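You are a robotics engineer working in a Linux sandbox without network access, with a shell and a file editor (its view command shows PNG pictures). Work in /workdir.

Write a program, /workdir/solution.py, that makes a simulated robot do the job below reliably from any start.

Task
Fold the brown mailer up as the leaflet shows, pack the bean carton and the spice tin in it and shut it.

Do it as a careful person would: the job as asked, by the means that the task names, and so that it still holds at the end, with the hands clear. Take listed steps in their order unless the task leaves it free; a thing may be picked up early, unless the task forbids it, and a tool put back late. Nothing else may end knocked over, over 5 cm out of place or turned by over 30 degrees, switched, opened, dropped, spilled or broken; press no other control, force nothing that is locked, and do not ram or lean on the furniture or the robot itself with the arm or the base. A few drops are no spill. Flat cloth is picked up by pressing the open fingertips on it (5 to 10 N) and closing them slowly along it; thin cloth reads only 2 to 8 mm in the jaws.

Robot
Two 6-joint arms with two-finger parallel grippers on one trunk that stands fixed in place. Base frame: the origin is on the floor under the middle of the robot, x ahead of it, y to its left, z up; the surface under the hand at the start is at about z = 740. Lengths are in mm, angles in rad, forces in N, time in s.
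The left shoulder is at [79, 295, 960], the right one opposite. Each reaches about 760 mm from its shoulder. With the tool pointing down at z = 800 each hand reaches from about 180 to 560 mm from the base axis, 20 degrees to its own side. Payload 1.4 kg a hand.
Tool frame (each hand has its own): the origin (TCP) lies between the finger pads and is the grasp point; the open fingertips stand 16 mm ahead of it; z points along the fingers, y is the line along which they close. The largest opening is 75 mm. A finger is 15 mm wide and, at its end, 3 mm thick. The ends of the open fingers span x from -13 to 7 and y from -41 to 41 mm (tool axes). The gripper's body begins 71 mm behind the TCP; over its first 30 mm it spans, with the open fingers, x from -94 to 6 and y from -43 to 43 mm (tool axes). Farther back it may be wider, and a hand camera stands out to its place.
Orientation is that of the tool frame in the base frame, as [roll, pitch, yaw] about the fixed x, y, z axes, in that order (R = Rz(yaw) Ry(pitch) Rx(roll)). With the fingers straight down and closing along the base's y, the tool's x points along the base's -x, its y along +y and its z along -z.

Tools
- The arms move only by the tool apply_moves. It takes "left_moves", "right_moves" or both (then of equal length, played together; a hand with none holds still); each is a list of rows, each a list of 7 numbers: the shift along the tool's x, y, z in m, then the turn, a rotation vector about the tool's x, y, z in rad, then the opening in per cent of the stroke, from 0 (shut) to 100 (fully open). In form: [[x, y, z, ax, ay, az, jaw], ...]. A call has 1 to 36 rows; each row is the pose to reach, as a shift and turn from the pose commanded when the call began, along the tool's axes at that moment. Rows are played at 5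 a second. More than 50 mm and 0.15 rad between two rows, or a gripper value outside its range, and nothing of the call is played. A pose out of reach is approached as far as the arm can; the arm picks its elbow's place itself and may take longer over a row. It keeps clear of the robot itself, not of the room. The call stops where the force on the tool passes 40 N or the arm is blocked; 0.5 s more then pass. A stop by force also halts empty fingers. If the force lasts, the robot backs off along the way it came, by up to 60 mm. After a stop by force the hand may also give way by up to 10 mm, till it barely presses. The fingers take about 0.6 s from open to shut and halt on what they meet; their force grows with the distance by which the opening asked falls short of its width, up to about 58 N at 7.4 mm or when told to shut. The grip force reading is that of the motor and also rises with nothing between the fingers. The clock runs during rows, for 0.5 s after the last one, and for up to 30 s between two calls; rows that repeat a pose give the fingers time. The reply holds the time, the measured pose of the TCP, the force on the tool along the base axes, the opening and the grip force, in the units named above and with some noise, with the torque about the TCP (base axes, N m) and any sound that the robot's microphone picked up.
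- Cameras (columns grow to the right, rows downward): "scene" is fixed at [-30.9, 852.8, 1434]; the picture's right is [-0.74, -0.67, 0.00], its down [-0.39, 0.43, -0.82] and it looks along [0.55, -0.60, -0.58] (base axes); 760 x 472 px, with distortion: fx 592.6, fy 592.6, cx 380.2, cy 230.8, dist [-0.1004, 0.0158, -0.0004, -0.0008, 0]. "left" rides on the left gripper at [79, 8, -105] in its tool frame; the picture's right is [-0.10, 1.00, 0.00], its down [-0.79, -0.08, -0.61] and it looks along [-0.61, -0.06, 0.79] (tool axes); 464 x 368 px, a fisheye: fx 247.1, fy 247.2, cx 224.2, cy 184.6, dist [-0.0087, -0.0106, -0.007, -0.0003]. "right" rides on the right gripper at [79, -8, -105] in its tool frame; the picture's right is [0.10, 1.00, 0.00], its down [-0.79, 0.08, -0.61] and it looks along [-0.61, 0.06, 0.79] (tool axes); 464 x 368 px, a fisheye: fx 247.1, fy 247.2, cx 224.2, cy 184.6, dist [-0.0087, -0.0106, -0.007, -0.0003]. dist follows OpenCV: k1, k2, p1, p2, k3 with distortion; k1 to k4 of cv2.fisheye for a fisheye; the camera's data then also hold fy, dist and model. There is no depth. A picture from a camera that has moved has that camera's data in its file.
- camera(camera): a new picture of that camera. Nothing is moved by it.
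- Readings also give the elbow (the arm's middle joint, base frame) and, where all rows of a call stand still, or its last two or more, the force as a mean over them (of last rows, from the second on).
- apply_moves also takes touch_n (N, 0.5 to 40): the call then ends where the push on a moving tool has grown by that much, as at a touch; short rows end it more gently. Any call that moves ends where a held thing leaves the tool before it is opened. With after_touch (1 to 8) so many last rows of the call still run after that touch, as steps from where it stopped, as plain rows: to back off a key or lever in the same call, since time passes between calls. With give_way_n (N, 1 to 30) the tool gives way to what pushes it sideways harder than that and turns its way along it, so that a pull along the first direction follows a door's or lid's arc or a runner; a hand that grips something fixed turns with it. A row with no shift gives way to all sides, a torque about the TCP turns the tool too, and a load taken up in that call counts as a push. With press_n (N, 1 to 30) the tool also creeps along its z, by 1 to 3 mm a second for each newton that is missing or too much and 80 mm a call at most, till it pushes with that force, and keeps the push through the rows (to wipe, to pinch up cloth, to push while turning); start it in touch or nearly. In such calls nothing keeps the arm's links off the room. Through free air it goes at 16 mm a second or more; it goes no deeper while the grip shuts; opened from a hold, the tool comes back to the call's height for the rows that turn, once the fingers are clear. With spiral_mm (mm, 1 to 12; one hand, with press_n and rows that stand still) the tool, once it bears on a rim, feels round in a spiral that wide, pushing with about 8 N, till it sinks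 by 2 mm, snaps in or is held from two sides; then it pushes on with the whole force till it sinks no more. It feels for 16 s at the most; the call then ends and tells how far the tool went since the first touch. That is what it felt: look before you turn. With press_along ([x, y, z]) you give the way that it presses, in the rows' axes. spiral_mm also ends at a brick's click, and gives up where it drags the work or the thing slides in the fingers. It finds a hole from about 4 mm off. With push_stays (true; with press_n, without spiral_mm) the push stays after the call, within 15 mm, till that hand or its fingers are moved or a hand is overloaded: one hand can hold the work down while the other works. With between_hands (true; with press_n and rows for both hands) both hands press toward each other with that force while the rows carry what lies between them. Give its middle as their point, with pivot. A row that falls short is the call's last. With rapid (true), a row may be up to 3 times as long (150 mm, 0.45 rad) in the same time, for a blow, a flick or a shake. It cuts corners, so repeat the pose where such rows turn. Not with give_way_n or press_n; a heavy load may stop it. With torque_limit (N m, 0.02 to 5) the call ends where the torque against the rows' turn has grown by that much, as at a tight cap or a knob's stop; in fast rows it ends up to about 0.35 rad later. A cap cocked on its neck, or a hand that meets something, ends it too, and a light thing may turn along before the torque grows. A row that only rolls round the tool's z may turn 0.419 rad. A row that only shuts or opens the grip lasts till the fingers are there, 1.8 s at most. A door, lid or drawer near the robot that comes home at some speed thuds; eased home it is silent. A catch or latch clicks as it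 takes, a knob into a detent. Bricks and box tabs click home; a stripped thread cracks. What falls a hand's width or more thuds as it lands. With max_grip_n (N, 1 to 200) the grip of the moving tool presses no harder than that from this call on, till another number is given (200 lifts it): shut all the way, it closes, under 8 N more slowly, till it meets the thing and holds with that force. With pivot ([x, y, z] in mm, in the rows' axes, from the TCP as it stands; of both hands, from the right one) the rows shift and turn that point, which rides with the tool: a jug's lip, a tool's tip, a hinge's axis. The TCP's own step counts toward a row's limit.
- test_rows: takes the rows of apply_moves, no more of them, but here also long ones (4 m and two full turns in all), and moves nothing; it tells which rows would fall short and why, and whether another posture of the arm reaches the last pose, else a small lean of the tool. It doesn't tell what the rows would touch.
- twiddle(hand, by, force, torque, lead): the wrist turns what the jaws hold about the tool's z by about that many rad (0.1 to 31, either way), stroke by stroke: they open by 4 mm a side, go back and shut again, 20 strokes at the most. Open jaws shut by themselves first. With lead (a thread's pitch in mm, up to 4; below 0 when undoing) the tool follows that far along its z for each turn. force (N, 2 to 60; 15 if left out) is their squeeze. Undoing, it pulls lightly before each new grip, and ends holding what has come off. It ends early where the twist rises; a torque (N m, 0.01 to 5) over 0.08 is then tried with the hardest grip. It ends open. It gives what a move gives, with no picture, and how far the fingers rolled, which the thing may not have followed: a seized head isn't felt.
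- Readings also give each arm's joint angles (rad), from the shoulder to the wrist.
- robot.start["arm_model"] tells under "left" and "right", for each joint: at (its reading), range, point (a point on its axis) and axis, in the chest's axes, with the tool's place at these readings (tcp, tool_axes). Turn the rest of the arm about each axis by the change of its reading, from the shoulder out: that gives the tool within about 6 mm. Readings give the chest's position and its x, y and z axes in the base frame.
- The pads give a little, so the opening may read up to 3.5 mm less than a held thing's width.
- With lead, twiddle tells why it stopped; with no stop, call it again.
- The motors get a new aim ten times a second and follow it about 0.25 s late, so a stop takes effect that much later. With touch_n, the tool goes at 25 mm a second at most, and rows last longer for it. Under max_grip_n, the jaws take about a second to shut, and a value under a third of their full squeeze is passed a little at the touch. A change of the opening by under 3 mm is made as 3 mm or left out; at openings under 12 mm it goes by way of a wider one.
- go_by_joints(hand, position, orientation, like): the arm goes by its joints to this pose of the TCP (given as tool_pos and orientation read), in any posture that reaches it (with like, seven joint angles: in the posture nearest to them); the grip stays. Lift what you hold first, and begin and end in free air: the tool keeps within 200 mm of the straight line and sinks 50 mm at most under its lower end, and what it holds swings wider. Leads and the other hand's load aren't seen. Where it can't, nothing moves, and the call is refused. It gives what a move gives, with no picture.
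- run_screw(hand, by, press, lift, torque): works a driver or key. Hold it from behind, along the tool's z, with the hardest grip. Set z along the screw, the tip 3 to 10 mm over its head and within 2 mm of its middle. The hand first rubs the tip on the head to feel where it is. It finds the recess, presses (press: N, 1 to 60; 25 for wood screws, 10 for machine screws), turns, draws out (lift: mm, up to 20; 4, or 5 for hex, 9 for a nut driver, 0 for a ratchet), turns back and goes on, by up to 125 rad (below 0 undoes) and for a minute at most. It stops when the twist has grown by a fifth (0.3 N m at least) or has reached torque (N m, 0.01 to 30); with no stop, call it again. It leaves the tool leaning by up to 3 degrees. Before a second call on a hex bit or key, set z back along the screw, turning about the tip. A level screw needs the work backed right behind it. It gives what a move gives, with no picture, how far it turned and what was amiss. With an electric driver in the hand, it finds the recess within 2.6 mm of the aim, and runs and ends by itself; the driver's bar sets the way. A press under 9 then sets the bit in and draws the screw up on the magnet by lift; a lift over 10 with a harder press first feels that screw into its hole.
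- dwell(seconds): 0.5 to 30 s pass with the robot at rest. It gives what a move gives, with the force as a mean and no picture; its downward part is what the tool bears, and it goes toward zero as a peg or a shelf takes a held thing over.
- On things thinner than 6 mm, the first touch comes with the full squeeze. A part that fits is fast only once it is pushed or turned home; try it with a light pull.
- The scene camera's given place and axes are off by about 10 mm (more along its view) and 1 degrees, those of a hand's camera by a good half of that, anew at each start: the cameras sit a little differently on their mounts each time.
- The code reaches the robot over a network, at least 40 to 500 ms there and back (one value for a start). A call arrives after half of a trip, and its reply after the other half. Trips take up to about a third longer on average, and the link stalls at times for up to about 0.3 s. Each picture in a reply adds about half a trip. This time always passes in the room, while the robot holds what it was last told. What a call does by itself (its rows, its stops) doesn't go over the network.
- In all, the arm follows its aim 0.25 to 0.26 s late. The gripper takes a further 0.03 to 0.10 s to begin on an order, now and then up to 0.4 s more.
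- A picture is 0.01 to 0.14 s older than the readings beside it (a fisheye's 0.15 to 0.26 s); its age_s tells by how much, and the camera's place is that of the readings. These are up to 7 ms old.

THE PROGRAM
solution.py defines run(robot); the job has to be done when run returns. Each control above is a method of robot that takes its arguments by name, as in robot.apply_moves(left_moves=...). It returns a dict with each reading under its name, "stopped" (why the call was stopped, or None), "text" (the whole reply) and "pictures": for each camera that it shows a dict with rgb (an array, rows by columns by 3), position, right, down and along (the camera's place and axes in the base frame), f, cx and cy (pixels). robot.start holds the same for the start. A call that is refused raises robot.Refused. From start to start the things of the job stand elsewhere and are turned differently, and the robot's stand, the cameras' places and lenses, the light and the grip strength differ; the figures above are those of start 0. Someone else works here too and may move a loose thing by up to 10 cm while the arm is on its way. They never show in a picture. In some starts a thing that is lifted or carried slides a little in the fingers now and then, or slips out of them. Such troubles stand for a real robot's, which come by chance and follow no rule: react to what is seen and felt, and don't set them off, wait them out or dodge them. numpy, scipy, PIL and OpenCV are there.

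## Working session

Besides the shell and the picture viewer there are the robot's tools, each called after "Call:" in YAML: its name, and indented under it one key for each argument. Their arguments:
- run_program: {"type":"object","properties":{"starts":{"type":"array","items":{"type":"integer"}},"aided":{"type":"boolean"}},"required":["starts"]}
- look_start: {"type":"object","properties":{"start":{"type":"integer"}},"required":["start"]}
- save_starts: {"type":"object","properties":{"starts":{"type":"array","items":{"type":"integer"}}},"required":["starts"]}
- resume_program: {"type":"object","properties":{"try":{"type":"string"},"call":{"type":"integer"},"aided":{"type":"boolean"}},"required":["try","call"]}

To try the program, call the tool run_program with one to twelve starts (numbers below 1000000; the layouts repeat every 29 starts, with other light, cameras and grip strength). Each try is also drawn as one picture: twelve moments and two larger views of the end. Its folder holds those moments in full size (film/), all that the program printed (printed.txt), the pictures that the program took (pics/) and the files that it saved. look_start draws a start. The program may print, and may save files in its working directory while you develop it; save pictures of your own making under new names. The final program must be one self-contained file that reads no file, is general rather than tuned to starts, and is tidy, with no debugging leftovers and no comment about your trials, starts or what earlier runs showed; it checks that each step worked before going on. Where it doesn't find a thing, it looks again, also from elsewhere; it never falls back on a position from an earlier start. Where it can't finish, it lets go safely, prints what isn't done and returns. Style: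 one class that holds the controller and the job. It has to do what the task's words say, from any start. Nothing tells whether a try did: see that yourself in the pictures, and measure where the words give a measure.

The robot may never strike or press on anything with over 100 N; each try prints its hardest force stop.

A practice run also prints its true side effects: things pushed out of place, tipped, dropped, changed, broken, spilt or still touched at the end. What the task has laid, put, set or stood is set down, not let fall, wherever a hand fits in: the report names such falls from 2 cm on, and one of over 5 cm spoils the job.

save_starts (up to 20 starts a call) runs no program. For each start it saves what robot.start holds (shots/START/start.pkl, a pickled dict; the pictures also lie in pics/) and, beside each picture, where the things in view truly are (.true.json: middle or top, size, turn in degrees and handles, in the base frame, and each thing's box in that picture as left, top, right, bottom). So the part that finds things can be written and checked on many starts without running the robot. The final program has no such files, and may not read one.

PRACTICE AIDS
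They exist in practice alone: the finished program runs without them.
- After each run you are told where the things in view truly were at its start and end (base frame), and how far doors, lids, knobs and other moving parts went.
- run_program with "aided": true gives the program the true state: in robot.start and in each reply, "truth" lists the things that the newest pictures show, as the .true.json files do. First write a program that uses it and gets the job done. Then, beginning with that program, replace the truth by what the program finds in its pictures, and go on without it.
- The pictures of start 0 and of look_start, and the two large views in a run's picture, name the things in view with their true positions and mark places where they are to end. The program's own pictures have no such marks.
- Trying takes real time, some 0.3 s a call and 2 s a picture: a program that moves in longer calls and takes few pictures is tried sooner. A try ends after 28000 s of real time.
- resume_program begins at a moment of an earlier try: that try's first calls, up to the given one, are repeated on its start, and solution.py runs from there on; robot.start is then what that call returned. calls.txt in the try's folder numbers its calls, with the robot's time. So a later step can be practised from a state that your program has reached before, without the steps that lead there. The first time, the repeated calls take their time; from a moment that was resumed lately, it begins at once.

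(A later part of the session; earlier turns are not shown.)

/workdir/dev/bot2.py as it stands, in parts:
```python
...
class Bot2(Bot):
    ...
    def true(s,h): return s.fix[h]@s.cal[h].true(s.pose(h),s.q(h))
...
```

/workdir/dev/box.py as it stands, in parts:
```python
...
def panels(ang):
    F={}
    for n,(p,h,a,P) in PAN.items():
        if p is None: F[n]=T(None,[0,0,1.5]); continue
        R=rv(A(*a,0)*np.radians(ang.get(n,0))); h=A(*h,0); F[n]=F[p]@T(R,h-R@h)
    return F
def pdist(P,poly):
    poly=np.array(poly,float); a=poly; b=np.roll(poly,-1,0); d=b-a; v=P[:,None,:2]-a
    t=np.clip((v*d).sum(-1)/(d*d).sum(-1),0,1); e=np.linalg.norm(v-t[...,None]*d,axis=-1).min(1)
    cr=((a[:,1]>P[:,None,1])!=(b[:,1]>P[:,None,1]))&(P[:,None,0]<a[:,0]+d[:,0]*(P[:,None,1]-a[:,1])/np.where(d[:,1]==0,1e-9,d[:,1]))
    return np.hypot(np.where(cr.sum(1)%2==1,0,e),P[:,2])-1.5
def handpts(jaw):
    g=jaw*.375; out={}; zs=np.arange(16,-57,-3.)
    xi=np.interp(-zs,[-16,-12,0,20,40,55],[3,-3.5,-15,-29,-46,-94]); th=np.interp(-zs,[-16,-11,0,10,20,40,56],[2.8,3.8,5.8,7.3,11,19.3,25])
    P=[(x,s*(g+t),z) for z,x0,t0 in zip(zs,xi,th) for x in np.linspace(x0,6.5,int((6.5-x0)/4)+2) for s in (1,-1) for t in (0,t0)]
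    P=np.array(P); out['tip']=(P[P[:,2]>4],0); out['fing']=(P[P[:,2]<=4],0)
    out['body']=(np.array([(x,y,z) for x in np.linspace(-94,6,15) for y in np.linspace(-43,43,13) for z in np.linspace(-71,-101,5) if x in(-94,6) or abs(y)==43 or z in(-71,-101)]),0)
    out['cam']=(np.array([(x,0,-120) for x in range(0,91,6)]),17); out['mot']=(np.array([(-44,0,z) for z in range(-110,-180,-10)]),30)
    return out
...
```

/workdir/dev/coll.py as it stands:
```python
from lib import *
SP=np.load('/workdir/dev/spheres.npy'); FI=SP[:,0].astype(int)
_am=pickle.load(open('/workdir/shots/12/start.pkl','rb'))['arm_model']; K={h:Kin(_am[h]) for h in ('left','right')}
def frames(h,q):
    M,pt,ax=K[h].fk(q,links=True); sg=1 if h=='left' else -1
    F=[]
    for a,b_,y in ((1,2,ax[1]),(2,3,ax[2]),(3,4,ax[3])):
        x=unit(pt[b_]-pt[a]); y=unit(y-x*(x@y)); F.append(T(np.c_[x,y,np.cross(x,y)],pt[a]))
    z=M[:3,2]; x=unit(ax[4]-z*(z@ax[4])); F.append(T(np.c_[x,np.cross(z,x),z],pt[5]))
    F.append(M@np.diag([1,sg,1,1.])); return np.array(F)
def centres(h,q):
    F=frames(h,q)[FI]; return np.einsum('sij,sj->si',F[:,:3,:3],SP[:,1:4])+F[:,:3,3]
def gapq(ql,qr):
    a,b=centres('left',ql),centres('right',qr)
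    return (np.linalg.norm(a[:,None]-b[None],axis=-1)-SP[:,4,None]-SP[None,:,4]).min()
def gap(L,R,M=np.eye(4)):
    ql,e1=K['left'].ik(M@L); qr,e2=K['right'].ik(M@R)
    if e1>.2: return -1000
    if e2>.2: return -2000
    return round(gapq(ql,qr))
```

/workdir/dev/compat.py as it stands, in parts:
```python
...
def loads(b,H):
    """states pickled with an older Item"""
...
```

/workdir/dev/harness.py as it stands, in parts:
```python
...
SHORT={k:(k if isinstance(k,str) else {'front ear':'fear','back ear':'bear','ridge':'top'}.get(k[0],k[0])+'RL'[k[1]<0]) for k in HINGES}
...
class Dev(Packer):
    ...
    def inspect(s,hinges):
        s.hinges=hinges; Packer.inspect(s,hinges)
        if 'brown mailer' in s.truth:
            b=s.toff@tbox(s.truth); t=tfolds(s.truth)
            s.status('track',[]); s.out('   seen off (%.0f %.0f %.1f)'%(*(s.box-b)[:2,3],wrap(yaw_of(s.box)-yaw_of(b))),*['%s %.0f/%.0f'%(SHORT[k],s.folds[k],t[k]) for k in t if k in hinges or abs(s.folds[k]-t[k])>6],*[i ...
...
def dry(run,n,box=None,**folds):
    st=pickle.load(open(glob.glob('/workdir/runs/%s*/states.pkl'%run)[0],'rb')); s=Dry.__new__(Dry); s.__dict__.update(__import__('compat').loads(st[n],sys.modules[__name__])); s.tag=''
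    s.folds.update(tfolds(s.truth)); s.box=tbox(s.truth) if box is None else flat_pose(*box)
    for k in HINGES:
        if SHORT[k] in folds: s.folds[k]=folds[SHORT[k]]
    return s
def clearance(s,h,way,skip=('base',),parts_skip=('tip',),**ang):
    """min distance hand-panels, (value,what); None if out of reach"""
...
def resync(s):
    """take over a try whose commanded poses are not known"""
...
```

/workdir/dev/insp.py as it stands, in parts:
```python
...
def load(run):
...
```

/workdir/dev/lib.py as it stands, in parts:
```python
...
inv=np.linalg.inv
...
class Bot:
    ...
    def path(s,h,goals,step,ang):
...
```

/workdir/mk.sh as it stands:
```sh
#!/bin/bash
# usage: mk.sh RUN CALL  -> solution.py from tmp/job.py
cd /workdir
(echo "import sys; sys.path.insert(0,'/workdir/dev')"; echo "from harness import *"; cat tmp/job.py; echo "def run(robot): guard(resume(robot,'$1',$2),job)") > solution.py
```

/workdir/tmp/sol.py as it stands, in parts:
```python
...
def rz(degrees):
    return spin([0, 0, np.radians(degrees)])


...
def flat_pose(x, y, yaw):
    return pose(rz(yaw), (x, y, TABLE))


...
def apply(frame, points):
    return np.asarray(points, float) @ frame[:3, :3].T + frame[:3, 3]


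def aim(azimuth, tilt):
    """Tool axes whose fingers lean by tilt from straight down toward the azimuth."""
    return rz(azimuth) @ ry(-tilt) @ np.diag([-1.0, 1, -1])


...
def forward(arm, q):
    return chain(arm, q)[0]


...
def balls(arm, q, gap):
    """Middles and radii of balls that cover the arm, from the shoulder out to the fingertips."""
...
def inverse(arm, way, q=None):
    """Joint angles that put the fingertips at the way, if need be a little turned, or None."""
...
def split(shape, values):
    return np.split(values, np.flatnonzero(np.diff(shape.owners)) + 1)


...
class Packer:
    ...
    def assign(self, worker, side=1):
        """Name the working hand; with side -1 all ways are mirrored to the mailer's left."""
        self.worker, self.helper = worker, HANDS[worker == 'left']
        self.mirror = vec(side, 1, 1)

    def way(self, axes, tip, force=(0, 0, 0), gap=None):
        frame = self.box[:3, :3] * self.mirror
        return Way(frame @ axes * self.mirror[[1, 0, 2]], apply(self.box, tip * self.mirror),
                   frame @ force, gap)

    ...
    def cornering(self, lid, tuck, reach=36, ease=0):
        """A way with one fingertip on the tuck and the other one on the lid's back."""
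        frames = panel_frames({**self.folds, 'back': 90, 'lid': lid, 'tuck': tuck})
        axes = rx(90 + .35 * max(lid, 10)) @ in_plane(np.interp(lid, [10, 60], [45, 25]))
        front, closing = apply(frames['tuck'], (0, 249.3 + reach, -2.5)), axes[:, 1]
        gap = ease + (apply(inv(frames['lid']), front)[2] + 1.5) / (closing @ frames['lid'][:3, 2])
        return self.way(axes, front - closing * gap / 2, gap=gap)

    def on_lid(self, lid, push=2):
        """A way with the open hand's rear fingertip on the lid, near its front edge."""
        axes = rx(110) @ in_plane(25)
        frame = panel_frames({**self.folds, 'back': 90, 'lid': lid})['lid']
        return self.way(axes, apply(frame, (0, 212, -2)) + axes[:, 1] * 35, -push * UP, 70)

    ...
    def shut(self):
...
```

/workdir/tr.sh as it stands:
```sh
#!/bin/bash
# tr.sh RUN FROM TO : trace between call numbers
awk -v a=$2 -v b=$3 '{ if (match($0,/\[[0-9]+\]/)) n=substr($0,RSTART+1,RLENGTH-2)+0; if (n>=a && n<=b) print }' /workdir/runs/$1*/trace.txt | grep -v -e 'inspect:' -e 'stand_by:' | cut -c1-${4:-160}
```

Call:
resume_program:
  try: "138_start104"
  call: 922
  aided: true

```text
start 104: the program ran to its end; ended at 1727 s after 46 calls; force stops 0; side effects: none; picture: runs/140_start104/film.png
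truly, at the start (base frame, mm): brown mailer middle [471.0, -203.0, 741.0], turned -112.0 degrees; bean carton middle [567.0, 212.0, 751.0], turned -148.0 degrees; brown mailer inside top [475.0, -204.0, 743.0], turned -112.0 degrees; spice tin middle [514.0, -451.0, 749.0], turned 66.0 degrees; brown mailer right inner wall middle [392.0, -399.0, 741.0], turned to 0.0 degrees (shut 90.0, open 0.0); brown mailer right wall top middle [406.0, -365.0, 741.0], turned to 0.0 degrees (shut 90.0, open 0.0); brown mailer right outer wall middle [420.0, -330.0, 741.0], turned to 0.0 degrees (shut 90.0, open 0.0); brown mailer right front ear middle [336.0, -285.0, 741.0], turned to -0.0 degrees (shut 90.0, open 0.0); brown mailer right back ear middle [511.0, -356.0, 741.0], turned to 0.0 degrees (shut 90.0, open 0.0); brown mailer right lid wing middle [603.0, -383.0, 741.0], turned to 0.0 degrees (shut 90.0, open 0.0)
truly, at the end (base frame, mm): brown mailer middle [466.0, -6.0, 741.0], turned -83.0 degrees; bean carton middle [472.0, 25.0, 754.0], turned 96.0 degrees; spice tin middle [468.0, -62.0, 752.0], turned 7.0 degrees; brown mailer tuck flap middle [408.0, -13.0, 870.0], turned to 67.5 degrees (shut 90.0, open 0.0); brown mailer right lid wing middle [476.0, -98.0, 828.0], turned to 88.3 degrees (shut 90.0, open 0.0); brown mailer right wall top middle [479.0, -105.0, 810.0], turned to 89.0 degrees (shut 90.0, open 0.0); brown mailer lid middle [480.0, -4.0, 847.0], turned to 50.5 degrees (shut 90.0, open 0.0); brown mailer right outer wall middle [479.0, -108.0, 776.0], turned to 89.6 degrees (shut 90.0, open 0.0); brown mailer front wall middle [405.0, -13.0, 775.0], turned to 90.5 degrees (shut 90.0, open 0.0); brown mailer left wall top middle [453.0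, 94.0, 810.0], turned to 88.1 degrees (shut 90.0, open 0.0); brown mailer left lid wing middle [453.0, 80.0, 828.0], turned to 102.4 degrees (shut 90.0, open 0.0); brown mailer left outer wall middle [453.0, 97.0, 776.0], turned to 89.6 degrees (shut 90.0, open 0.0)
truly, parts that move: brown mailer right inner wall turns from 90 (shut) to 0 (open) degrees: 0 at the start, -1.1 to 109.1 on the way, 90.4 at the end; brown mailer right wall top turns from 90 (shut) to 0 (open) degrees: 0 at the start, 0 to 98.7 on the way, 89 at the end; brown mailer right outer wall turns from 90 (shut) to 0 (open) degrees: 0 at the start, -0.1 to 90.4 on the way, 89.6 at the end; brown mailer right front ear turns from 90 (shut) to 0 (open) degrees: -0 at the start, -58.1 to 151.6 on the way, 89.6 at the end; brown mailer right back ear turns from 90 (shut) to 0 (open) degrees: 0 at the start, -20.9 to 162.1 on the way, 89.6 at the end; brown mailer right lid wing turns from 90 (shut) to 0 (open) degrees: 0 at the start, 0 to 165.4 on the way, 88.3 at the end; brown mailer front wall turns from 90 (shut) to 0 (open) degrees: 0 at the start, 0 to 155.3 on the way, 90.5 at the end; brown mailer back wall turns from 90 (shut) to 0 (open) degrees: -0 at the start, -0 to 146.1 on the way, 90.4 at the end
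[1043] end | 466 -6 741 -83 innerR=90 topR=89 outerR=90 fearR=90 bearR=90 wingR=88 front=90 back=90 fearL=90 outerL=90 lid=50 bearL=90 innerL=91 topL=88 wingL=102 tuck=68
17:1018
```

```bash
cd /workdir; ls runs | tail -3; ./tr.sh 140_start104 990 1050 170 | grep -v -e J4.lim -e ...land -e view_mailer; grep -v -e view_mailer -e stand_by runs/140_start104/trace.txt | head -8 | cut -c1-200; head -c 300 solution.py
```

```text
139_start104
139_start110
140_start104
[1018] track | 
   seen off (-2 -1 0.3) wingR 92/88 lid 53/52 wingL 99/89 tuck 67/68 ton tin
== 17 set the wings square [1018]
[1019] spread_wings:1722 l(-173 -31 83.8) F(-1 0 2) g49.8/0 | 
     ! l near-robot 149@[-169 -32  87.] l J3 lim 9@[-169 -32  87.]
[1020] spread_wings:1722 r(172 -32 82.6) F(-1 1 2) g50.0/0 | 
[1021] spread_wings:1723 l(-103 31 67.4) F(-21 -6 12) g48.0/0 r(111 30 63.8) F(21 -4 6) g48.2/0 | 504 -6 741 -82 wingR=96 wingL=102
     ! l body-tuck -1@[-79 10 56.]
[1022] spread_wings:1725 l(-107 27 68.2) F(-7 3 6) g49.0/0 r(111 27 64.9) F(10 1 6) g49.0/0 | 502 -4 744 -82 tilt 2 wingR=98
[1023] spread_wings:1725 l(-106 25 67.8) F(-4 2 5) g49.3/0 r(110 25 65.7) F(6 1 5) g49.4/0 | 500 -4 745 -82 tilt 3 
[1024] spread_wings:1725 l(-105 21 66.9) F(-1 2 2) g49.4/0 r(110 22 65.5) F(3 2 1) g49.7/0 | 498 -4 746 -82 tilt 4 wingR=100
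[1025] spread_wings:1726 l(-172 -29 86.2) F(1 -1 -2) g49.8/0 r(173 -29 85.2) F(-2 2 -2) g50.0/0 | 466 -6 741 -83 wingR=88
     ! l near-robot 162@[-164 -42  87.]
[1043] track | 
   seen off (-1 -0 0.6) wingR 89/88 lid 51/50 wingL 97/102 tuck 67/68 ton tin
[1043] end | 466 -6 741 -83 innerR=90 topR=89 outerR=90 fearR=90 bearR=90 wingR=88 front=90 back=90 fearL=90 outerL=90 lid=50 bearL=90 innerL=91 topL=88 wingL=102 tuck=68
[1018] track | 
   seen off (-2 -1 0.3) wingR 92/88 lid 53/52 wingL 99/89 tuck 67/68 ton tin
== 17 set the wings square [1018]
[1019] spread_wings:1722 l(-173 -31 83.8) F(-1 0 2) g49.8/0 | 
     ! l near-robot 149@[-169 -32  87.] l J3 lim 9@[-169 -32  87.]
[1020] spread_wings:1722 r(172 -32 82.6) F(-1 1 2) g50.0/0 | 
[1021] spread_wings:1723 l(-103 31 67.4) F(-21 -6 12) g48.0/0 r(111 30 63.8) F(21 -4 6) g48.2/0 | 504 -6 741 -82 wingR=96 wingL=102
     ! l body-tuck -1@[-79 10 56.]
import sys; sys.path.insert(0,'/workdir/dev')
from harness import *
def job(s):
    resync(s)
    s.inspect(['lid','tuck',('wing',1),('wing',-1)])
    s.do(most=1)
def run(robot): guard(resume(robot,'139_start104',997),job)
```

```bash
cd /workdir && awk '$3=="s" && $4=="camera" && $1>820 && $1<1000 {printf "%s ",$1}' runs/138_start104/calls.txt; cat > tmp/job.py <<'E'
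def job(s):
    resync(s)
    s.inspect(['lid','tuck',('wing',1),('wing',-1)])
    s.shut()
    s.inspect(['lid','tuck',('wing',1),('wing',-1)])
E
./mk.sh 139_start104 997
```

```text
845 849 854 858 870 874 879 883 909 913 918 922 948 952 957 961 973 977 982 986 998 
```

Call:
resume_program:
  try: "138_start104"
  call: 883
  aided: true

```text
start 104: the program ran to its end; ended at 1666 s after 60 calls; force stops 0; side effects: none; picture: runs/141_start104/film.png
truly, at the start (base frame, mm): brown mailer middle [471.0, -203.0, 741.0], turned -112.0 degrees; bean carton middle [567.0, 212.0, 751.0], turned -148.0 degrees; brown mailer inside top [475.0, -204.0, 743.0], turned -112.0 degrees; spice tin middle [514.0, -451.0, 749.0], turned 66.0 degrees; brown mailer right inner wall middle [392.0, -399.0, 741.0], turned to 0.0 degrees (shut 90.0, open 0.0); brown mailer right wall top middle [406.0, -365.0, 741.0], turned to 0.0 degrees (shut 90.0, open 0.0); brown mailer right outer wall middle [420.0, -330.0, 741.0], turned to 0.0 degrees (shut 90.0, open 0.0); brown mailer right front ear middle [336.0, -285.0, 741.0], turned to -0.0 degrees (shut 90.0, open 0.0); brown mailer right back ear middle [511.0, -356.0, 741.0], turned to 0.0 degrees (shut 90.0, open 0.0); brown mailer right lid wing middle [603.0, -383.0, 741.0], turned to 0.0 degrees (shut 90.0, open 0.0)
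truly, at the end (base frame, mm): brown mailer middle [448.0, -7.0, 741.0], turned -83.0 degrees; bean carton middle [455.0, 23.0, 754.0], turned 96.0 degrees; spice tin middle [451.0, -65.0, 752.0], turned 7.0 degrees; brown mailer tuck flap middle [386.0, -15.0, 863.0], turned to 67.6 degrees (shut 90.0, open 0.0); brown mailer right lid wing middle [456.0, -99.0, 824.0], turned to 88.4 degrees (shut 90.0, open 0.0); brown mailer right wall top middle [461.0, -106.0, 810.0], turned to 88.7 degrees (shut 90.0, open 0.0); brown mailer lid middle [460.0, -5.0, 845.0], turned to 53.3 degrees (shut 90.0, open 0.0); brown mailer right outer wall middle [461.0, -110.0, 776.0], turned to 89.6 degrees (shut 90.0, open 0.0); brown mailer front wall middle [387.0, -15.0, 775.0], turned to 90.9 degrees (shut 90.0, open 0.0); brown mailer left lid wing middle [433.0, 84.0, 824.0], turned to 89.1 degrees (shut 90.0, open 0.0); brown mailer left wall top middle [435.0, 92.0, 810.0], turned to 87.2 degrees (shut 90.0, open 0.0); brown mailer left outer wall middle [435.0, 96.0, 776.0], turned to 89.6 degrees (shut 90.0, open 0.0)
truly, parts that move: brown mailer right inner wall turns from 90 (shut) to 0 (open) degrees: 0 at the start, -1.1 to 109.1 on the way, 90.7 at the end; brown mailer right wall top turns from 90 (shut) to 0 (open) degrees: 0 at the start, 0 to 98.7 on the way, 88.7 at the end; brown mailer right outer wall turns from 90 (shut) to 0 (open) degrees: 0 at the start, -0.1 to 90.4 on the way, 89.6 at the end; brown mailer right front ear turns from 90 (shut) to 0 (open) degrees: -0 at the start, -58.1 to 151.6 on the way, 89.6 at the end; brown mailer right back ear turns from 90 (shut) to 0 (open) degrees: 0 at the start, -20.9 to 162.1 on the way, 89.6 at the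 end; brown mailer right lid wing turns from 90 (shut) to 0 (open) degrees: 0 at the start, 0 to 165.4 on the way, 88.4 at the end; brown mailer front wall turns from 90 (shut) to 0 (open) degrees: 0 at the start, 0 to 155.3 on the way, 90.9 at the end; brown mailer back wall turns from 90 (shut) to 0 (open) degrees: -0 at the start, -0 to 146.1 on the way, 90.9 at the end
[1057] end | 448 -7 741 -83 innerR=91 topR=89 outerR=90 fearR=90 bearR=90 wingR=88 front=91 back=91 fearL=90 outerL=90 lid=53 bearL=90 innerL=92 topL=87 wingL=89 tuck=68
0:57 0:135 1:170 2:208 3:253 4:297 5:337 6:362 7:397 8:432 9:486 10:564 11:600 11:648 12:704 13:729 13:767 14:828 15:877 16:903 17:972 18:997
```

```bash
cd /workdir; ./tr.sh 141_start104 990 1090 170 | grep -v -e J4.lim -e ...land -e view_mailer
```

```text
[1018] track | 
   seen off (-1 0 0.6) wingR 87/86 lid 4/3 wingL 87/86 tuck 65/68 tin ton
[1020] lead_tuck:1747 r(0 48 229.0) F(1 -6 -3) g58.0/0 | 
[1021] lead_tuck:1748 r(-0 46 204.6) F(-2 4 1) g58.0/0 | lid=6
[1022] lead_tuck:1750 r(1 23 185.2) F(-1 3 2) g55.0/0 | lid=18 tuck=75
[1023] lead_tuck:1750 r(-0 5 163.4) F(-0 -1 1) g45.1/1 | 433 -2 741 -86 lid=21 tuck=99
[1024] lead_tuck:1750 r(-2 -5 146.3) F(0 1 3) g33.7/0 | lid=33 tuck=112
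[1025] lead_tuck:1752 r(-2 -11 136.3) F(-0 1 4) g34.0/2 | 434 -2 741 -86 wingR=88 lid=40
[1026] lead_tuck:1752 r(-2 -17 124.0) F(-0 -0 4) g37.0/2 | 436 -1 741 -86 lid=48
[1027] lead_tuck:1752 r(-3 -20 116.4) F(0 -1 3) g37.1/2 | 439 -1 741 -86 back=91 lid=53 tuck=109
[1028] lead_tuck:1752 r(-2 -22 106.1) F(-0 -2 8) g40.3/2 | 443 0 741 -86 lid=59 tuck=100
[1029] lead_tuck:1752 r(-2 -23 96.3) F(0 -2 5) g41.4/4 | 447 0 741 -86 lid=65 tuck=96
[1030] lead_tuck:1752 r(-1 -26 86.7) F(-1 -1 3) g44.5/1 | 448 0 741 -86 lid=72 tuck=88
[1031] press_lid:1756 r(0 -47 87.9) F(-2 2 1) g69.8/1 | 441 -2 741 -87 lid=69 tuck=68
[1032] press_lid:1756 r(-0 -50 78.9) F(1 -0 3) g69.8/0 | lid=74
[1033] press_lid:1756 r(0 -51 69.4) F(1 1 2) g69.8/0 | lid=81
[1034] press_lid:1756 r(0 -52 63.8) F(2 0 4) g69.8/1 | lid=84 wingL=89
[1035] press_lid:1756 r(-1 -53 60.1) F(3 -2 8) g69.8/1 | front=91 lid=86 tuck=56
[1036] press_lid:1756 r(-0 -51 58.1) F(3 -4 13) g69.7/1 | 442 -2 741 -87 tuck=50
[1037] press_lid:1756 r(-1 -53 57.2) F(2 -4 16) g69.8/1 | tuck=48
[1038] press_lid:1757 r(1 -50 68.7) F(-1 1 -0) g69.7/0 | lid=82 tuck=53
[1039] press_lid:1758 r(0 -43 100.5) F(-1 -0 -1) g69.7/0 | 442 -1 741 -87 lid=64 tuck=65
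[1057] track | 
   seen off (-2 -1 0.7) wingR 91/88 lid 55/53 wingL 97/89 tuck 67/68 tin ton
[1057] end | 448 -7 741 -83 innerR=91 topR=89 outerR=90 fearR=90 bearR=90 wingR=88 front=91 back=91 fearL=90 outerL=90 lid=53 bearL=90 innerL=92 topL=87 wingL=89 tuck=68
```

```bash
cd /workdir && sed -n '/^def dry/,/^def resync/p' dev/harness.py; cat dev/ed.py; cat src/45_plan.py
```

```text
def dry(run,n,box=None,**folds):
    st=pickle.load(open(glob.glob('/workdir/runs/%s*/states.pkl'%run)[0],'rb')); s=Dry.__new__(Dry); s.__dict__.update(__import__('compat').loads(st[n],sys.modules[__name__])); s.tag=''
    s.folds.update(tfolds(s.truth)); s.box=tbox(s.truth) if box is None else flat_pose(*box)
    for k in HINGES:
        if SHORT[k] in folds: s.folds[k]=folds[SHORT[k]]
    return s
def clearance(s,h,way,skip=('base',),parts_skip=('tip',),**ang):
    """min distance hand-panels, (value,what); None if out of reach"""
    import coll
    q=inverse(s.arms[h],way)
    if q is None: return (-99,'unreach'),None
    a={SHORT[k]:v for k,v in s.folds.items()}; a.update(ang); G=inv(s.box)@forward(s.arms[h],q); C=coll.centres(h,q)
    parts={k:(apply(G,P),r) for k,(P,r) in BX.handpts((way.gap or 0)/.75).items() if k not in parts_skip}; parts['wrist']=(apply(inv(s.box),C[6:13]),coll.SP[6:13,4]-3)
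    o=[((BX.pdist(apply(inv(F),P),BX.PAN[n][3])-r).min(),k+'-'+n) for n,F in BX.panels(a).items() if n not in skip for k,(P,r) in parts.items()]
    o+=[((C[7:,0]-coll.SP[7:,4]).min()-165,'trunk'),(np.degrees(np.abs(s.arms[h].limits.T-q).min())-5,'limit')]
    o+=[((parts[k][0][:,2]-parts[k][1]).min(),k+'-table') for k in ('body','cam','wrist')]
    v=min(o); return (round(v[0]),v[1]),q
def resync(s):
def sub(f,a,b,n=1):
    f='/workdir/src/'+f.replace('.py','')+'.py' if '/' not in f else f
    t=open(f).read(); assert a in t,(f,a); open(f,'w').write(t.replace(a,b,n))
def between(f,a,b,new):
    f='/workdir/src/'+f.replace('.py','')+'.py' if '/' not in f else f
    t=open(f).read(); i=t.index(a); j=t.index(b,i) if b else len(t); open(f,'w').write(t[:i]+new+t[j:])

    # ---- Making room

    def crowding(self, frames, points, margin=20):
        """How much the points come too near to the furniture as they ride through the frames."""
        return np.mean([max(0, margin - least(self.room, apply(frame, points))) for frame in frames])

    def route(self, start, goal, points):
        """Poses from the start to the goal, bowed aside as far as the furniture asks."""
        frames = between(start, goal)
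        shares = np.sin(np.linspace(0, np.pi, len(frames)))
        routes = [[nudged(frame, *bow * share, 0) for frame, share in zip(frames, shares)] for bow in BOWS]
        costs = [self.crowding(route, points) + norm(bow) / 50 for route, bow in zip(routes, BOWS)]
        return routes[np.argmin(costs)]

    def choose_places(self):
        """Choose the station for the long walls, with the lid to one side, and the bench for the rest."""
        def station(side, shift):
            return flat_pose(STATION, shift - 40 * side, -90 - 90 * side)

        def cost(choice):
            side, shift = choice
            goal = station(*choice)
            return (self.crowding([goal], MAILER.points) + abs(shift) / 7
                    + abs(wrap(yaw_of(goal) - yaw_of(self.box))) / 3 - 8 * side)

        choice = min(product((1, -1), range(-90, 91, 15)), key=cost)
        self.side, self.station = choice[0], station(*choice)
        reach = sampled(SIDE_ROOM + mirrored(SIDE_ROOM))
        self.bench = nudged(BENCH, *min(
            product((0, -5), range(-90, 91, 30), (-3, 0, 3)), key=lambda change:
            self.crowding([nudged(BENCH, *change)], reach, 10) + norm(change * vec(.3, .1, .5))))

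    def clear_way(self):
        """Move the items to where neither the mailer nor the hands will sweep."""
        walls = placed(MAILER, list(panel_frames({**self.folds, 'front': 80, 'back': 80}).values()))
        swept = (covered(self.route(self.box, self.station, MAILER.points), [hull(MAILER.points)])
                 | covered(self.route(self.station, self.bench, walls), [hull(walls)])
                 | covered([self.station], [WALL_ROOM * vec(self.side, 1)])
                 | covered([self.bench], [SIDE_ROOM + mirrored(SIDE_ROOM)]))
        free = np.minimum(depth_in(swept == 0) - depth_in(swept), self.table + 10)
        for item in ITEMS:
            self.find(item)
            if least(free, apply(self.places[item], sampled(footprint(item)))) < 22:
                self.park(item, free)

    def park(self, item, free):
        """Move the item to a near spot that lies deep in the free field and suits the hand."""
        grip = self.pick(item, (12, 22, 0, 35, -12, -24))
        place, rim = self.places[item], sampled(footprint(item), 15)
        changes = np.array(list(product(*[range(-300, 301, 20)] * 2, range(-90, 91, 30))))
        costs = [norm(change * vec(.06, .06, .03)) - min(40, least(free, apply(nudged(place, *change), rim)))
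                 for change in changes]
        spots = (nudged(place, *changes[index]) for index in np.argsort(costs))
        spot = next((spot for spot in spots if self.handles(item, spot, grip)
                     and self.handles(item, spot, aim(0, item.tilt), aim(180, item.tilt))), place)
        self.set_down(item, spot, grip)

    def plan_slide(self, frames):
        """Both hands' ways from two spots on the blank, through as many of the frames as can be."""
        def strain(tracks):
            reaches = [norm((track - self.arms[hand].points[0])[:, :2], axis=1)
                       for hand, track in zip(HANDS, tracks)]
            return np.abs(np.array(reaches) - 380).max() - norm(tracks[0][0] - tracks[1][0]) / 3

        for count in sorted({max(2, round(share * len(frames))) for share in (1, .7, .5, .3)})[::-1]:
            tracks = [np.array([apply(frame, spot) for frame in frames[:count]]) for spot in SPOTS]
            tracks = [track for track in tracks
                      if track[:, 0].min() > self.edge + 15 and least(self.room, track) > 60]
            for pair in sorted(permutations(tracks, 2), key=strain):
                if norm(pair[0][0] - pair[1][0]) > 170 and (pair[0] - pair[1])[:, 1].min() > 70:
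                    ways = {hand: self.leaning(hand, track) for hand, track in zip(HANDS, pair)}
                    if all(ways.values()) and min(map(self.apart, *ways.values())) > 20:
                        return frames[count - 1], ways
        raise Snag('the fingers find no hold on the blank')

    def leaning(self, hand, track):
        """Ways along the track, with the fingers as steep as the reach allows, or None."""
        reach = norm((track - self.arms[hand].points[0])[:, :2], axis=1)
        for azimuth in (35, 15, 55, 75):
            ways = [Way(aim(azimuth if hand == 'right' else -azimuth, tilt), tip, np.zeros(3), 0)
                    for tip, tilt in zip(track, np.interp(reach, [440, 570], [9, 30]))]
            if all(self.reaches(hand, way) for way in
                   (shifted(ways[0], 60 * UP), shifted(ways[-1], 60 * UP), ways[-1], *ways[::3])):
                return ways

    def apart(self, *ways):
        """How near the arms come to each other with the hands at these ways."""
        (left, sizes), (right, radii) = (balls(self.arms[hand], inverse(self.arms[hand], way), 0)
                                         for hand, way in zip(HANDS, ways))
        return (cdist(left, right) - sizes[:, None] - radii).min()
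```

```bash
cd /workdir/tmp && cat > bs.py <<'E'
import sys; sys.path.insert(0,'/workdir/dev')
from harness import *
import coll
res=[]
S=[dry('139_start104',997,box=b) for b in ((410,0,-90),(435,-5,-85),(475,0,-83))]
RQ=[]
for s in S:
    s.assign('right'); RQ.append([inverse(s.arms['right'],w) for w in (s.cornering(4,70,ease=25),s.cornering(30,126),s.cornering(52,126),s.cornering(68,126),s.on_lid(90))])
for az,tilt,roll in product((180,195,210,225,240),(25,35,45,55,65),(-40,-20,0,20,40,60)):
    w=[];g=[]
    for s,rq in zip(S,RQ):
        s.assign('left',-1); way=s.way(aim(az,tilt)@rz(roll),(10,68,22),gap=0)
        for lid in (0,50):
            c,q=clearance(s,'left',way,parts_skip=('tip','fing'),lid=lid); w.append(c)
        if q is None: break
        g.append(min(coll.gapq(q,r) for r in rq))
        G=inv(s.box)@forward(s.arms['left'],q); P,r=BX.handpts(0)['fing']; f=(apply(G,P)[:,1]-r).min()
    else: res.append((min(min(w)[0],min(g)),az,tilt,roll,min(w),round(min(g)),round(f)))
for r in sorted(res,reverse=True)[:22]: print(r)
E
python3 bs.py
```

```text
(-1, 210, 55, 20, (-1, 'body-lid'), 54, 64)
(-1, 210, 55, 0, (-1, 'body-lid'), 51, 39)
(-1, 210, 45, 20, (-1, 'body-lid'), 38, 56)
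(-1, 195, 65, 60, (-1, 'body-lid'), 88, 66)
(-1, 195, 65, 40, (-1, 'body-lid'), 90, 64)
(-1, 195, 55, 60, (-1, 'body-lid'), 80, 64)
(-1, 195, 55, 40, (-1, 'body-wingL'), 75, 61)
(-1, 195, 55, 20, (-1, 'body-lid'), 55, 59)
(-1, 195, 45, 60, (-1, 'body-lid'), 72, 59)
(-1, 195, 45, 40, (-1, 'body-lid'), 61, 57)
(-1, 195, 45, 20, (-1, 'body-lid'), 39, 57)
(-1, 180, 65, 60, (-1, 'body-lid'), 102, 54)
(-1, 180, 65, 40, (-1, 'body-lid'), 94, 48)
(-1, 180, 55, 60, (-1, 'body-lid'), 93, 54)
(-1, 180, 55, 40, (-1, 'body-wingL'), 77, 48)
(-2, 195, 35, 20, (-2, 'mot-lid'), 33, 53)
(-3, 180, 45, 60, (-3, 'cam-lid'), 75, 54)
(-4, 195, 35, 40, (-4, 'cam-lid'), 41, 52)
(-4, 180, 45, 40, (-4, 'cam-lid'), 62, 48)
(-6, 210, 65, -20, (-6, 'cam-table'), 66, 27)
(-6, 195, 55, 0, (-6, 'mot-lid'), 48, 44)
(-7, 210, 45, 0, (-7, 'mot-lid'), 34, 30)
```

```bash
cd /workdir/tmp && sed -i 's/product((180,195,210,225,240),(25,35,45,55,65),(-40,-20,0,20,40,60))/product((195,210,225,240,255,270),(20,30,40,50,60,70),range(-180,180,20))/' bs.py && python3 bs.py
```

```text
(7, 195, 70, 80, (7, 'limit'), 94, 68)
(7, 195, 60, 100, (7, 'limit'), 90, 68)
(6, 195, 60, 80, (6, 'body-lid'), 85, 67)
(5, 195, 50, 100, (5, 'cam-lid'), 81, 68)
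(1, 195, 50, 80, (1, 'body-lid'), 77, 66)
(-1, 210, 50, 20, (-1, 'body-lid'), 45, 61)
(-1, 210, 40, -140, (-1, 'body-lid'), 72, 48)
(-1, 210, 40, -160, (-1, 'body-lid'), 49, 63)
(-1, 210, 30, -140, (-1, 'body-lid'), 51, 53)
(-1, 210, 30, -160, (-1, 'body-lid'), 28, 60)
(-1, 195, 70, 60, (-1, 'body-lid'), 91, 67)
(-1, 195, 60, 60, (-1, 'body-lid'), 84, 65)
(-1, 195, 60, 40, (-1, 'body-wingL'), 84, 63)
(-1, 195, 60, 20, (-1, 'body-lid'), 65, 60)
(-1, 195, 50, 60, (-1, 'body-lid'), 76, 62)
(-1, 195, 50, 40, (-1, 'body-lid'), 67, 59)
(-1, 195, 50, 20, (-1, 'body-lid'), 46, 58)
(-1, 195, 40, 40, (-1, 'body-lid'), 56, 54)
(-1, 195, 40, 20, (-1, 'body-lid'), 35, 55)
(-2, 225, 20, -140, (-2, 'mot-wingL'), 30, 55)
(-2, 195, 40, 60, (-2, 'cam-lid'), 65, 57)
(-2, 195, 30, -160, (-2, 'mot-lid'), 35, 52)
```

```bash
cd /workdir/tmp && cat > bs.py <<'E'
import sys; sys.path.insert(0,'/workdir/dev')
from harness import *
import coll
from multiprocessing import Pool
S=[dry('139_start104',997,box=b) for b in ((410,0,-90),(435,-5,-85),(475,0,-83))]
RQ=[]
for s in S:
    s.assign('right'); RQ.append([inverse(s.arms['right'],w) for w in (s.cornering(30,126),s.cornering(52,126),s.cornering(68,126),s.on_lid(90))])
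X,LID=float(sys.argv[1]),float(sys.argv[2])
def one(a):
    az,tilt,roll=a; w=[];g=[];lim=[]
    for s,rq in zip(S,RQ):
        s.assign('left',-1); way=s.way(aim(az,tilt)@rz(roll),(X,68,22),gap=0)
        for lid in (LID,60):
            c,q=clearance(s,'left',way,parts_skip=('tip','fing'),lid=lid); w.append(c)
        if q is None: return
        g.append(min(coll.gapq(q,r) for r in rq)); lim.append(np.degrees(np.abs(s.arms['left'].limits.T-q).min()))
        G=inv(s.box)@forward(s.arms['left'],q); P,r=BX.handpts(0)['fing']; P=apply(G,P); f=(P[:,1]-r)[(P[:,2]<70)&(abs(P[:,0])<104)].min()
        m,rad=balls(s.arms['left'],q,0); back=(apply(inv(s.box),m)[:,1]+rad).max()
    return (min(min(w)[0],min(g)),az,tilt,roll,min(w),round(min(g)),round(f),round(min(lim)),round(back))
res=[r for r in Pool(8).map(one,list(product((180,190,200,210,225),(20,30,40,50,60,70),range(-180,180,20)))) if r]
for r in sorted(res,reverse=True)[:12]: print(r)
E
nproc; python3 bs.py 45 0; echo; python3 bs.py 20 28; echo; python3 bs.py 40 28
```

```text
2
(17, 190, 50, 100, (17, 'body-lid'), 113, 68, 28, 225)
(14, 190, 60, 100, (14, 'body-table'), 117, 68, 28, 228)
(13, 190, 40, 100, (13, 'limit'), 97, 68, 18, 221)
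(13, 180, 60, 100, (13, 'body-outerL'), 115, 63, 30, 198)
(12, 190, 70, 80, (12, 'body-table'), 120, 67, 18, 229)
(12, 190, 70, 60, (12, 'cam-table'), 121, 65, 18, 222)
(12, 180, 70, 80, (12, 'body-table'), 117, 62, 21, 195)
(12, 180, 70, 60, (12, 'cam-table'), 119, 55, 21, 188)
(11, 190, 50, 120, (11, 'body-table'), 98, 66, 35, 222)
(11, 180, 50, 120, (11, 'body-outerL'), 80, 56, 40, 194)
(9, 190, 60, 80, (9, 'body-lid'), 117, 67, 28, 227)
(9, 180, 50, 100, (9, 'body-wingL'), 101, 63, 40, 199)

(15, 190, 60, 80, (15, 'body-back'), 100, 67, 28, 225)
(14, 190, 60, 100, (14, 'body-table'), 103, 68, 28, 227)
(13, 190, 50, 100, (13, 'body-outerL'), 97, 68, 18, 224)
(12, 190, 70, 80, (12, 'body-table'), 106, 67, 18, 227)
(11, 190, 50, 80, (11, 'limit'), 93, 67, 16, 222)
(8, 190, 50, 60, (8, 'body-lid'), 92, 63, 28, 214)
(7, 200, 70, 80, (7, 'limit'), 97, 67, 12, 234)
(7, 200, 60, 100, (7, 'limit'), 92, 68, 12, 230)
(7, 200, 60, 80, (7, 'limit'), 87, 67, 12, 229)
(7, 200, 50, 100, (7, 'limit'), 81, 68, 12, 224)
(7, 190, 40, 80, (7, 'limit'), 83, 66, 12, 213)
(7, 190, 40, 60, (7, 'limit'), 74, 61, 12, 206)

(17, 190, 50, 80, (17, 'body-outerL'), 107, 67, 27, 223)
(16, 190, 60, 80, (16, 'body-outerL'), 113, 67, 28, 226)
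(16, 190, 50, 100, (16, 'body-outerL'), 110, 68, 27, 225)
(14, 190, 60, 100, (14, 'body-table'), 114, 68, 28, 228)
(12, 190, 70, 80, (12, 'body-table'), 117, 67, 18, 229)
(11, 190, 70, 60, (11, 'body-outerL'), 118, 65, 18, 222)
(11, 190, 50, 120, (11, 'body-table'), 94, 66, 34, 221)
(11, 180, 40, 80, (11, 'body-outerL'), 98, 64, 47, 199)
(10, 190, 60, 60, (10, 'body-lid'), 113, 64, 28, 219)
(10, 190, 40, 160, (10, 'body-outerL'), 63, 55, 37, 196)
(10, 180, 70, 80, (10, 'body-outerL'), 115, 62, 21, 194)
(9, 190, 60, 40, (9, 'body-outerL'), 114, 58, 28, 206)
```

```bash
cd /workdir && python3 - <<'E'
import json,glob
seen={}
for f in sorted(glob.glob('shots/*/*.true.json')+glob.glob('shots/*/pics/*.true.json')):
    d=json.load(open(f)); d=d if isinstance(d,list) else d.get('things',d)
    for t in d:
        if t['name']=='leaflet': seen[int(f.split('/')[1])%29]=t
for k in sorted(seen): t=seen[k]; print(k,t['centre'],t['yaw'],t.get('size'),t.get('tilt'))
E
cat tmp/../dev/coll.py | head -30
```

```text
5 [658.0, 260.0, 873.0] -89.0 [420.0, 193.0, 265.0] 0
21 [660.0, 287.0, 873.0] -72.0 [420.0, 193.0, 265.0] 0
25 [698.0, 374.0, 873.0] -86.0 [420.0, 193.0, 265.0] 0
from lib import *
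SP=np.load('/workdir/dev/spheres.npy'); FI=SP[:,0].astype(int)
_am=pickle.load(open('/workdir/shots/12/start.pkl','rb'))['arm_model']; K={h:Kin(_am[h]) for h in ('left','right')}
def frames(h,q):
    M,pt,ax=K[h].fk(q,links=True); sg=1 if h=='left' else -1
    F=[]
    for a,b_,y in ((1,2,ax[1]),(2,3,ax[2]),(3,4,ax[3])):
        x=unit(pt[b_]-pt[a]); y=unit(y-x*(x@y)); F.append(T(np.c_[x,y,np.cross(x,y)],pt[a]))
    z=M[:3,2]; x=unit(ax[4]-z*(z@ax[4])); F.append(T(np.c_[x,np.cross(z,x),z],pt[5]))
    F.append(M@np.diag([1,sg,1,1.])); return np.array(F)
def centres(h,q):
    F=frames(h,q)[FI]; return np.einsum('sij,sj->si',F[:,:3,:3],SP[:,1:4])+F[:,:3,3]
def gapq(ql,qr):
    a,b=centres('left',ql),centres('right',qr)
    return (np.linalg.norm(a[:,None]-b[None],axis=-1)-SP[:,4,None]-SP[None,:,4]).min()
def gap(L,R,M=np.eye(4)):
    ql,e1=K['left'].ik(M@L); qr,e2=K['right'].ik(M@R)
    if e1>.2: return -1000
    if e2>.2: return -2000
    return round(gapq(ql,qr))
```

```bash
cd /workdir/tmp && cat > lf.py <<'E'
import sys; sys.path.insert(0,'/workdir/dev')
from harness import *
seen={}
for d in sorted(glob.glob('/workdir/runs/1[23]*/states.pkl')):
    n=int(d.split('start')[1].split('/')[0])%29
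    if n in seen: continue
    try:
        st=pickle.load(open(d,'rb')); k=max(k for k in st if k!='maps'); x=__import__('compat').loads(st[k],sys.modules['harness'])
        t=x['truth'].get('leaflet')
    except Exception as e: continue
    if t: seen[n]=t
out={}
for n,t in sorted(seen.items()):
    F=flat_pose(*t['centre'][:2],t['yaw']); c=apply(F,[(210,-96,0),(-210,-96,0)])[:,:2]; out[n]=F
    print(n,t['centre'][:2],t['yaw'],'bottom edge',c[0].round(),c[1].round())
pickle.dump(out,open('leaflets.pkl','wb'))
E
python3 lf.py
```

```text
0 [658.0, 454.0] -90.0 bottom edge [562. 244.] [562. 664.]
1 [704.0, 260.0] -75.0 bottom edge [666.  32.] [557. 438.]
2 [790.0, 268.0] -90.0 bottom edge [694.  58.] [694. 478.]
4 [602.0, 270.0] -74.0 bottom edge [568.  42.] [452. 445.]
5 [658.0, 260.0] -89.0 bottom edge [566.  48.] [558. 468.]
7 [761.0, 222.0] -86.0 bottom edge [680.   6.] [651. 425.]
8 [725.0, 257.0] -88.0 bottom edge [636.  44.] [622. 464.]
11 [766.0, 376.0] -87.0 bottom edge [681. 161.] [659. 581.]
12 [790.0, 291.0] -90.0 bottom edge [694.  81.] [694. 501.]
13 [840.0, 162.0] -79.0 bottom edge [786. -62.] [706. 350.]
14 [772.0, 384.0] -101.0 bottom edge [638. 196.] [718. 608.]
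16 [822.0, 318.0] -89.0 bottom edge [730. 106.] [722. 526.]
17 [807.0, 199.0] -87.0 bottom edge [722. -16.] [700. 404.]
18 [747.0, 383.0] -76.0 bottom edge [705. 156.] [603. 564.]
19 [707.0, 287.0] -86.0 bottom edge [626.  71.] [597. 490.]
20 [867.0, 301.0] -90.0 bottom edge [771.  91.] [771. 511.]
21 [660.0, 287.0] -72.0 bottom edge [634.  58.] [504. 457.]
22 [686.0, 334.0] -89.0 bottom edge [594. 122.] [586. 542.]
23 [759.0, 371.0] -88.0 bottom edge [670. 158.] [656. 578.]
25 [698.0, 374.0] -86.0 bottom edge [617. 158.] [588. 577.]
27 [814.0, 180.0] -98.0 bottom edge [690. -15.] [748. 401.]
```

```bash
cd /workdir/tmp && cat > bs.py <<'E'
import sys; sys.path.insert(0,'/workdir/dev')
from harness import *
import coll
from multiprocessing import Pool
S=[dry('139_start104',997,box=b) for b in ((410,0,-90),(435,-5,-85))]
RQ=[]
for s in S:
    s.assign('right'); RQ.append([inverse(s.arms['right'],w) for w in (s.cornering(38,126),s.cornering(52,126),s.cornering(68,126),s.on_lid(70),s.on_lid(90))])
X,Z,LID=map(float,sys.argv[1:4])
def one(a):
    az,tilt,roll=a; w=[];g=[];lim=[]
    for s,rq in zip(S,RQ):
        s.assign('left',-1); way=s.way(aim(az,tilt)@rz(roll),(X,68,Z),gap=0)
        for lid in (LID,):
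            c,q=clearance(s,'left',way,parts_skip=('tip','fing'),lid=lid); w.append(c)
        if q is None: return
        g.append(min(coll.gapq(q,r) for r in rq)); lim.append(np.degrees(np.abs(s.arms['left'].limits.T-q).min()))
        G=inv(s.box)@forward(s.arms['left'],q); P,r=BX.handpts(0)['fing']; P=apply(G,P); f=(P[:,1]-r)[(P[:,2]<70)&(abs(P[:,0])<104)].min()
        fl=(BX.pdist(apply(inv(BX.panels({**{SHORT[k]:v for k,v in s.folds.items()},'lid':LID})['lid']),P),BX.PAN['lid'][3])-r).min()
        m,rad=balls(s.arms['left'],q,0); leaf=((566+.4*(m[:,2]-740)-m[:,0])*.93-rad)[m[:,2]<1040].min()
    return (min(min(w)[0],min(g),round(leaf)),az,tilt,roll,min(w),'gap',round(min(g)),'fing',round(f),round(fl),'lim',round(min(lim)),'leaf',round(leaf))
res=[r for r in Pool(2).map(one,list(product((170,180,190,200,215,230),(10,20,30,40,50,60),range(-40,81,20)))) if r]
for r in sorted(res,reverse=True)[:7]: print(r)
E
for a in "45 52 35" "60 52 35" "45 52 43" "60 52 43"; do echo $a; python3 bs.py $a; done
```

```text
45 52 35
(27, 180, 30, 60, (29, 'cam-lid'), 'gap', 78, 'fing', 64, 0, 'lim', 40, 'leaf', 27)
(25, 180, 40, 60, (27, 'body-lid'), 'gap', 88, 'fing', 64, 1, 'lim', 49, 'leaf', 25)
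(23, 190, 60, 20, (23, 'body-lid'), 'gap', 97, 'fing', 64, 0, 'lim', 28, 'leaf', 27)
(23, 180, 50, 60, (24, 'body-lid'), 'gap', 100, 'fing', 63, 0, 'lim', 41, 'leaf', 23)
(23, 170, 50, 80, (23, 'body-lid'), 'gap', 94, 'fing', 61, -1, 'lim', 44, 'leaf', 29)
(23, 170, 40, 60, (23, 'body-lid'), 'gap', 82, 'fing', 62, -1, 'lim', 54, 'leaf', 35)
(22, 170, 60, 80, (22, 'body-lid'), 'gap', 101, 'fing', 60, -1, 'lim', 35, 'leaf', 26)
60 52 35
(30, 170, 50, 80, (30, 'body-lid'), 'gap', 106, 'fing', 61, 0, 'lim', 43, 'leaf', 31)
(30, 170, 40, 80, (30, 'body-lid'), 'gap', 87, 'fing', 64, 0, 'lim', 53, 'leaf', 33)
(28, 180, 30, 60, (29, 'body-lid'), 'gap', 87, 'fing', 64, 0, 'lim', 41, 'leaf', 28)
(28, 170, 30, 60, (28, 'body-lid'), 'gap', 83, 'fing', 63, 0, 'lim', 50, 'leaf', 35)
(27, 190, 50, 20, (27, 'body-lid'), 'gap', 89, 'fing', 64, 1, 'lim', 38, 'leaf', 37)
(27, 180, 40, 60, (27, 'body-lid'), 'gap', 99, 'fing', 64, 1, 'lim', 49, 'leaf', 27)
(27, 170, 60, 80, (29, 'limit'), 'gap', 107, 'fing', 61, -1, 'lim', 34, 'leaf', 27)
45 52 43
(30, 170, 40, 60, (30, 'body-lid'), 'gap', 82, 'fing', 62, -1, 'lim', 54, 'leaf', 35)
(29, 190, 40, 40, (29, 'body-lid'), 'gap', 86, 'fing', 64, 1, 'lim', 37, 'leaf', 29)
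(27, 180, 30, 60, (35, 'cam-lid'), 'gap', 78, 'fing', 64, 0, 'lim', 40, 'leaf', 27)
(27, 180, 30, 40, (27, 'body-lid'), 'gap', 66, 'fing', 62, -1, 'lim', 42, 'leaf', 40)
(27, 170, 50, 80, (27, 'body-lid'), 'gap', 94, 'fing', 61, -1, 'lim', 44, 'leaf', 29)
(27, 170, 20, 40, (27, 'cam-lid'), 'gap', 53, 'fing', 62, -1, 'lim', 36, 'leaf', 39)
(26, 190, 30, 40, (26, 'limit'), 'gap', 71, 'fing', 64, 0, 'lim', 31, 'leaf', 36)
60 52 43
(35, 170, 30, 60, (35, 'cam-lid'), 'gap', 83, 'fing', 63, 0, 'lim', 50, 'leaf', 35)
(33, 190, 50, 20, (33, 'body-lid'), 'gap', 89, 'fing', 64, 1, 'lim', 38, 'leaf', 37)
(32, 170, 40, 80, (32, 'cam-wingL'), 'gap', 87, 'fing', 64, 0, 'lim', 53, 'leaf', 33)
(32, 170, 40, 60, (32, 'body-lid'), 'gap', 92, 'fing', 62, -1, 'lim', 53, 'leaf', 37)
(31, 170, 50, 80, (36, 'body-lid'), 'gap', 106, 'fing', 61, 0, 'lim', 43, 'leaf', 31)
(29, 190, 50, 0, (29, 'body-lid'), 'gap', 67, 'fing', 63, 0, 'lim', 39, 'leaf', 54)
(29, 190, 40, 40, (30, 'body-lid'), 'gap', 96, 'fing', 64, 1, 'lim', 37, 'leaf', 29)
```

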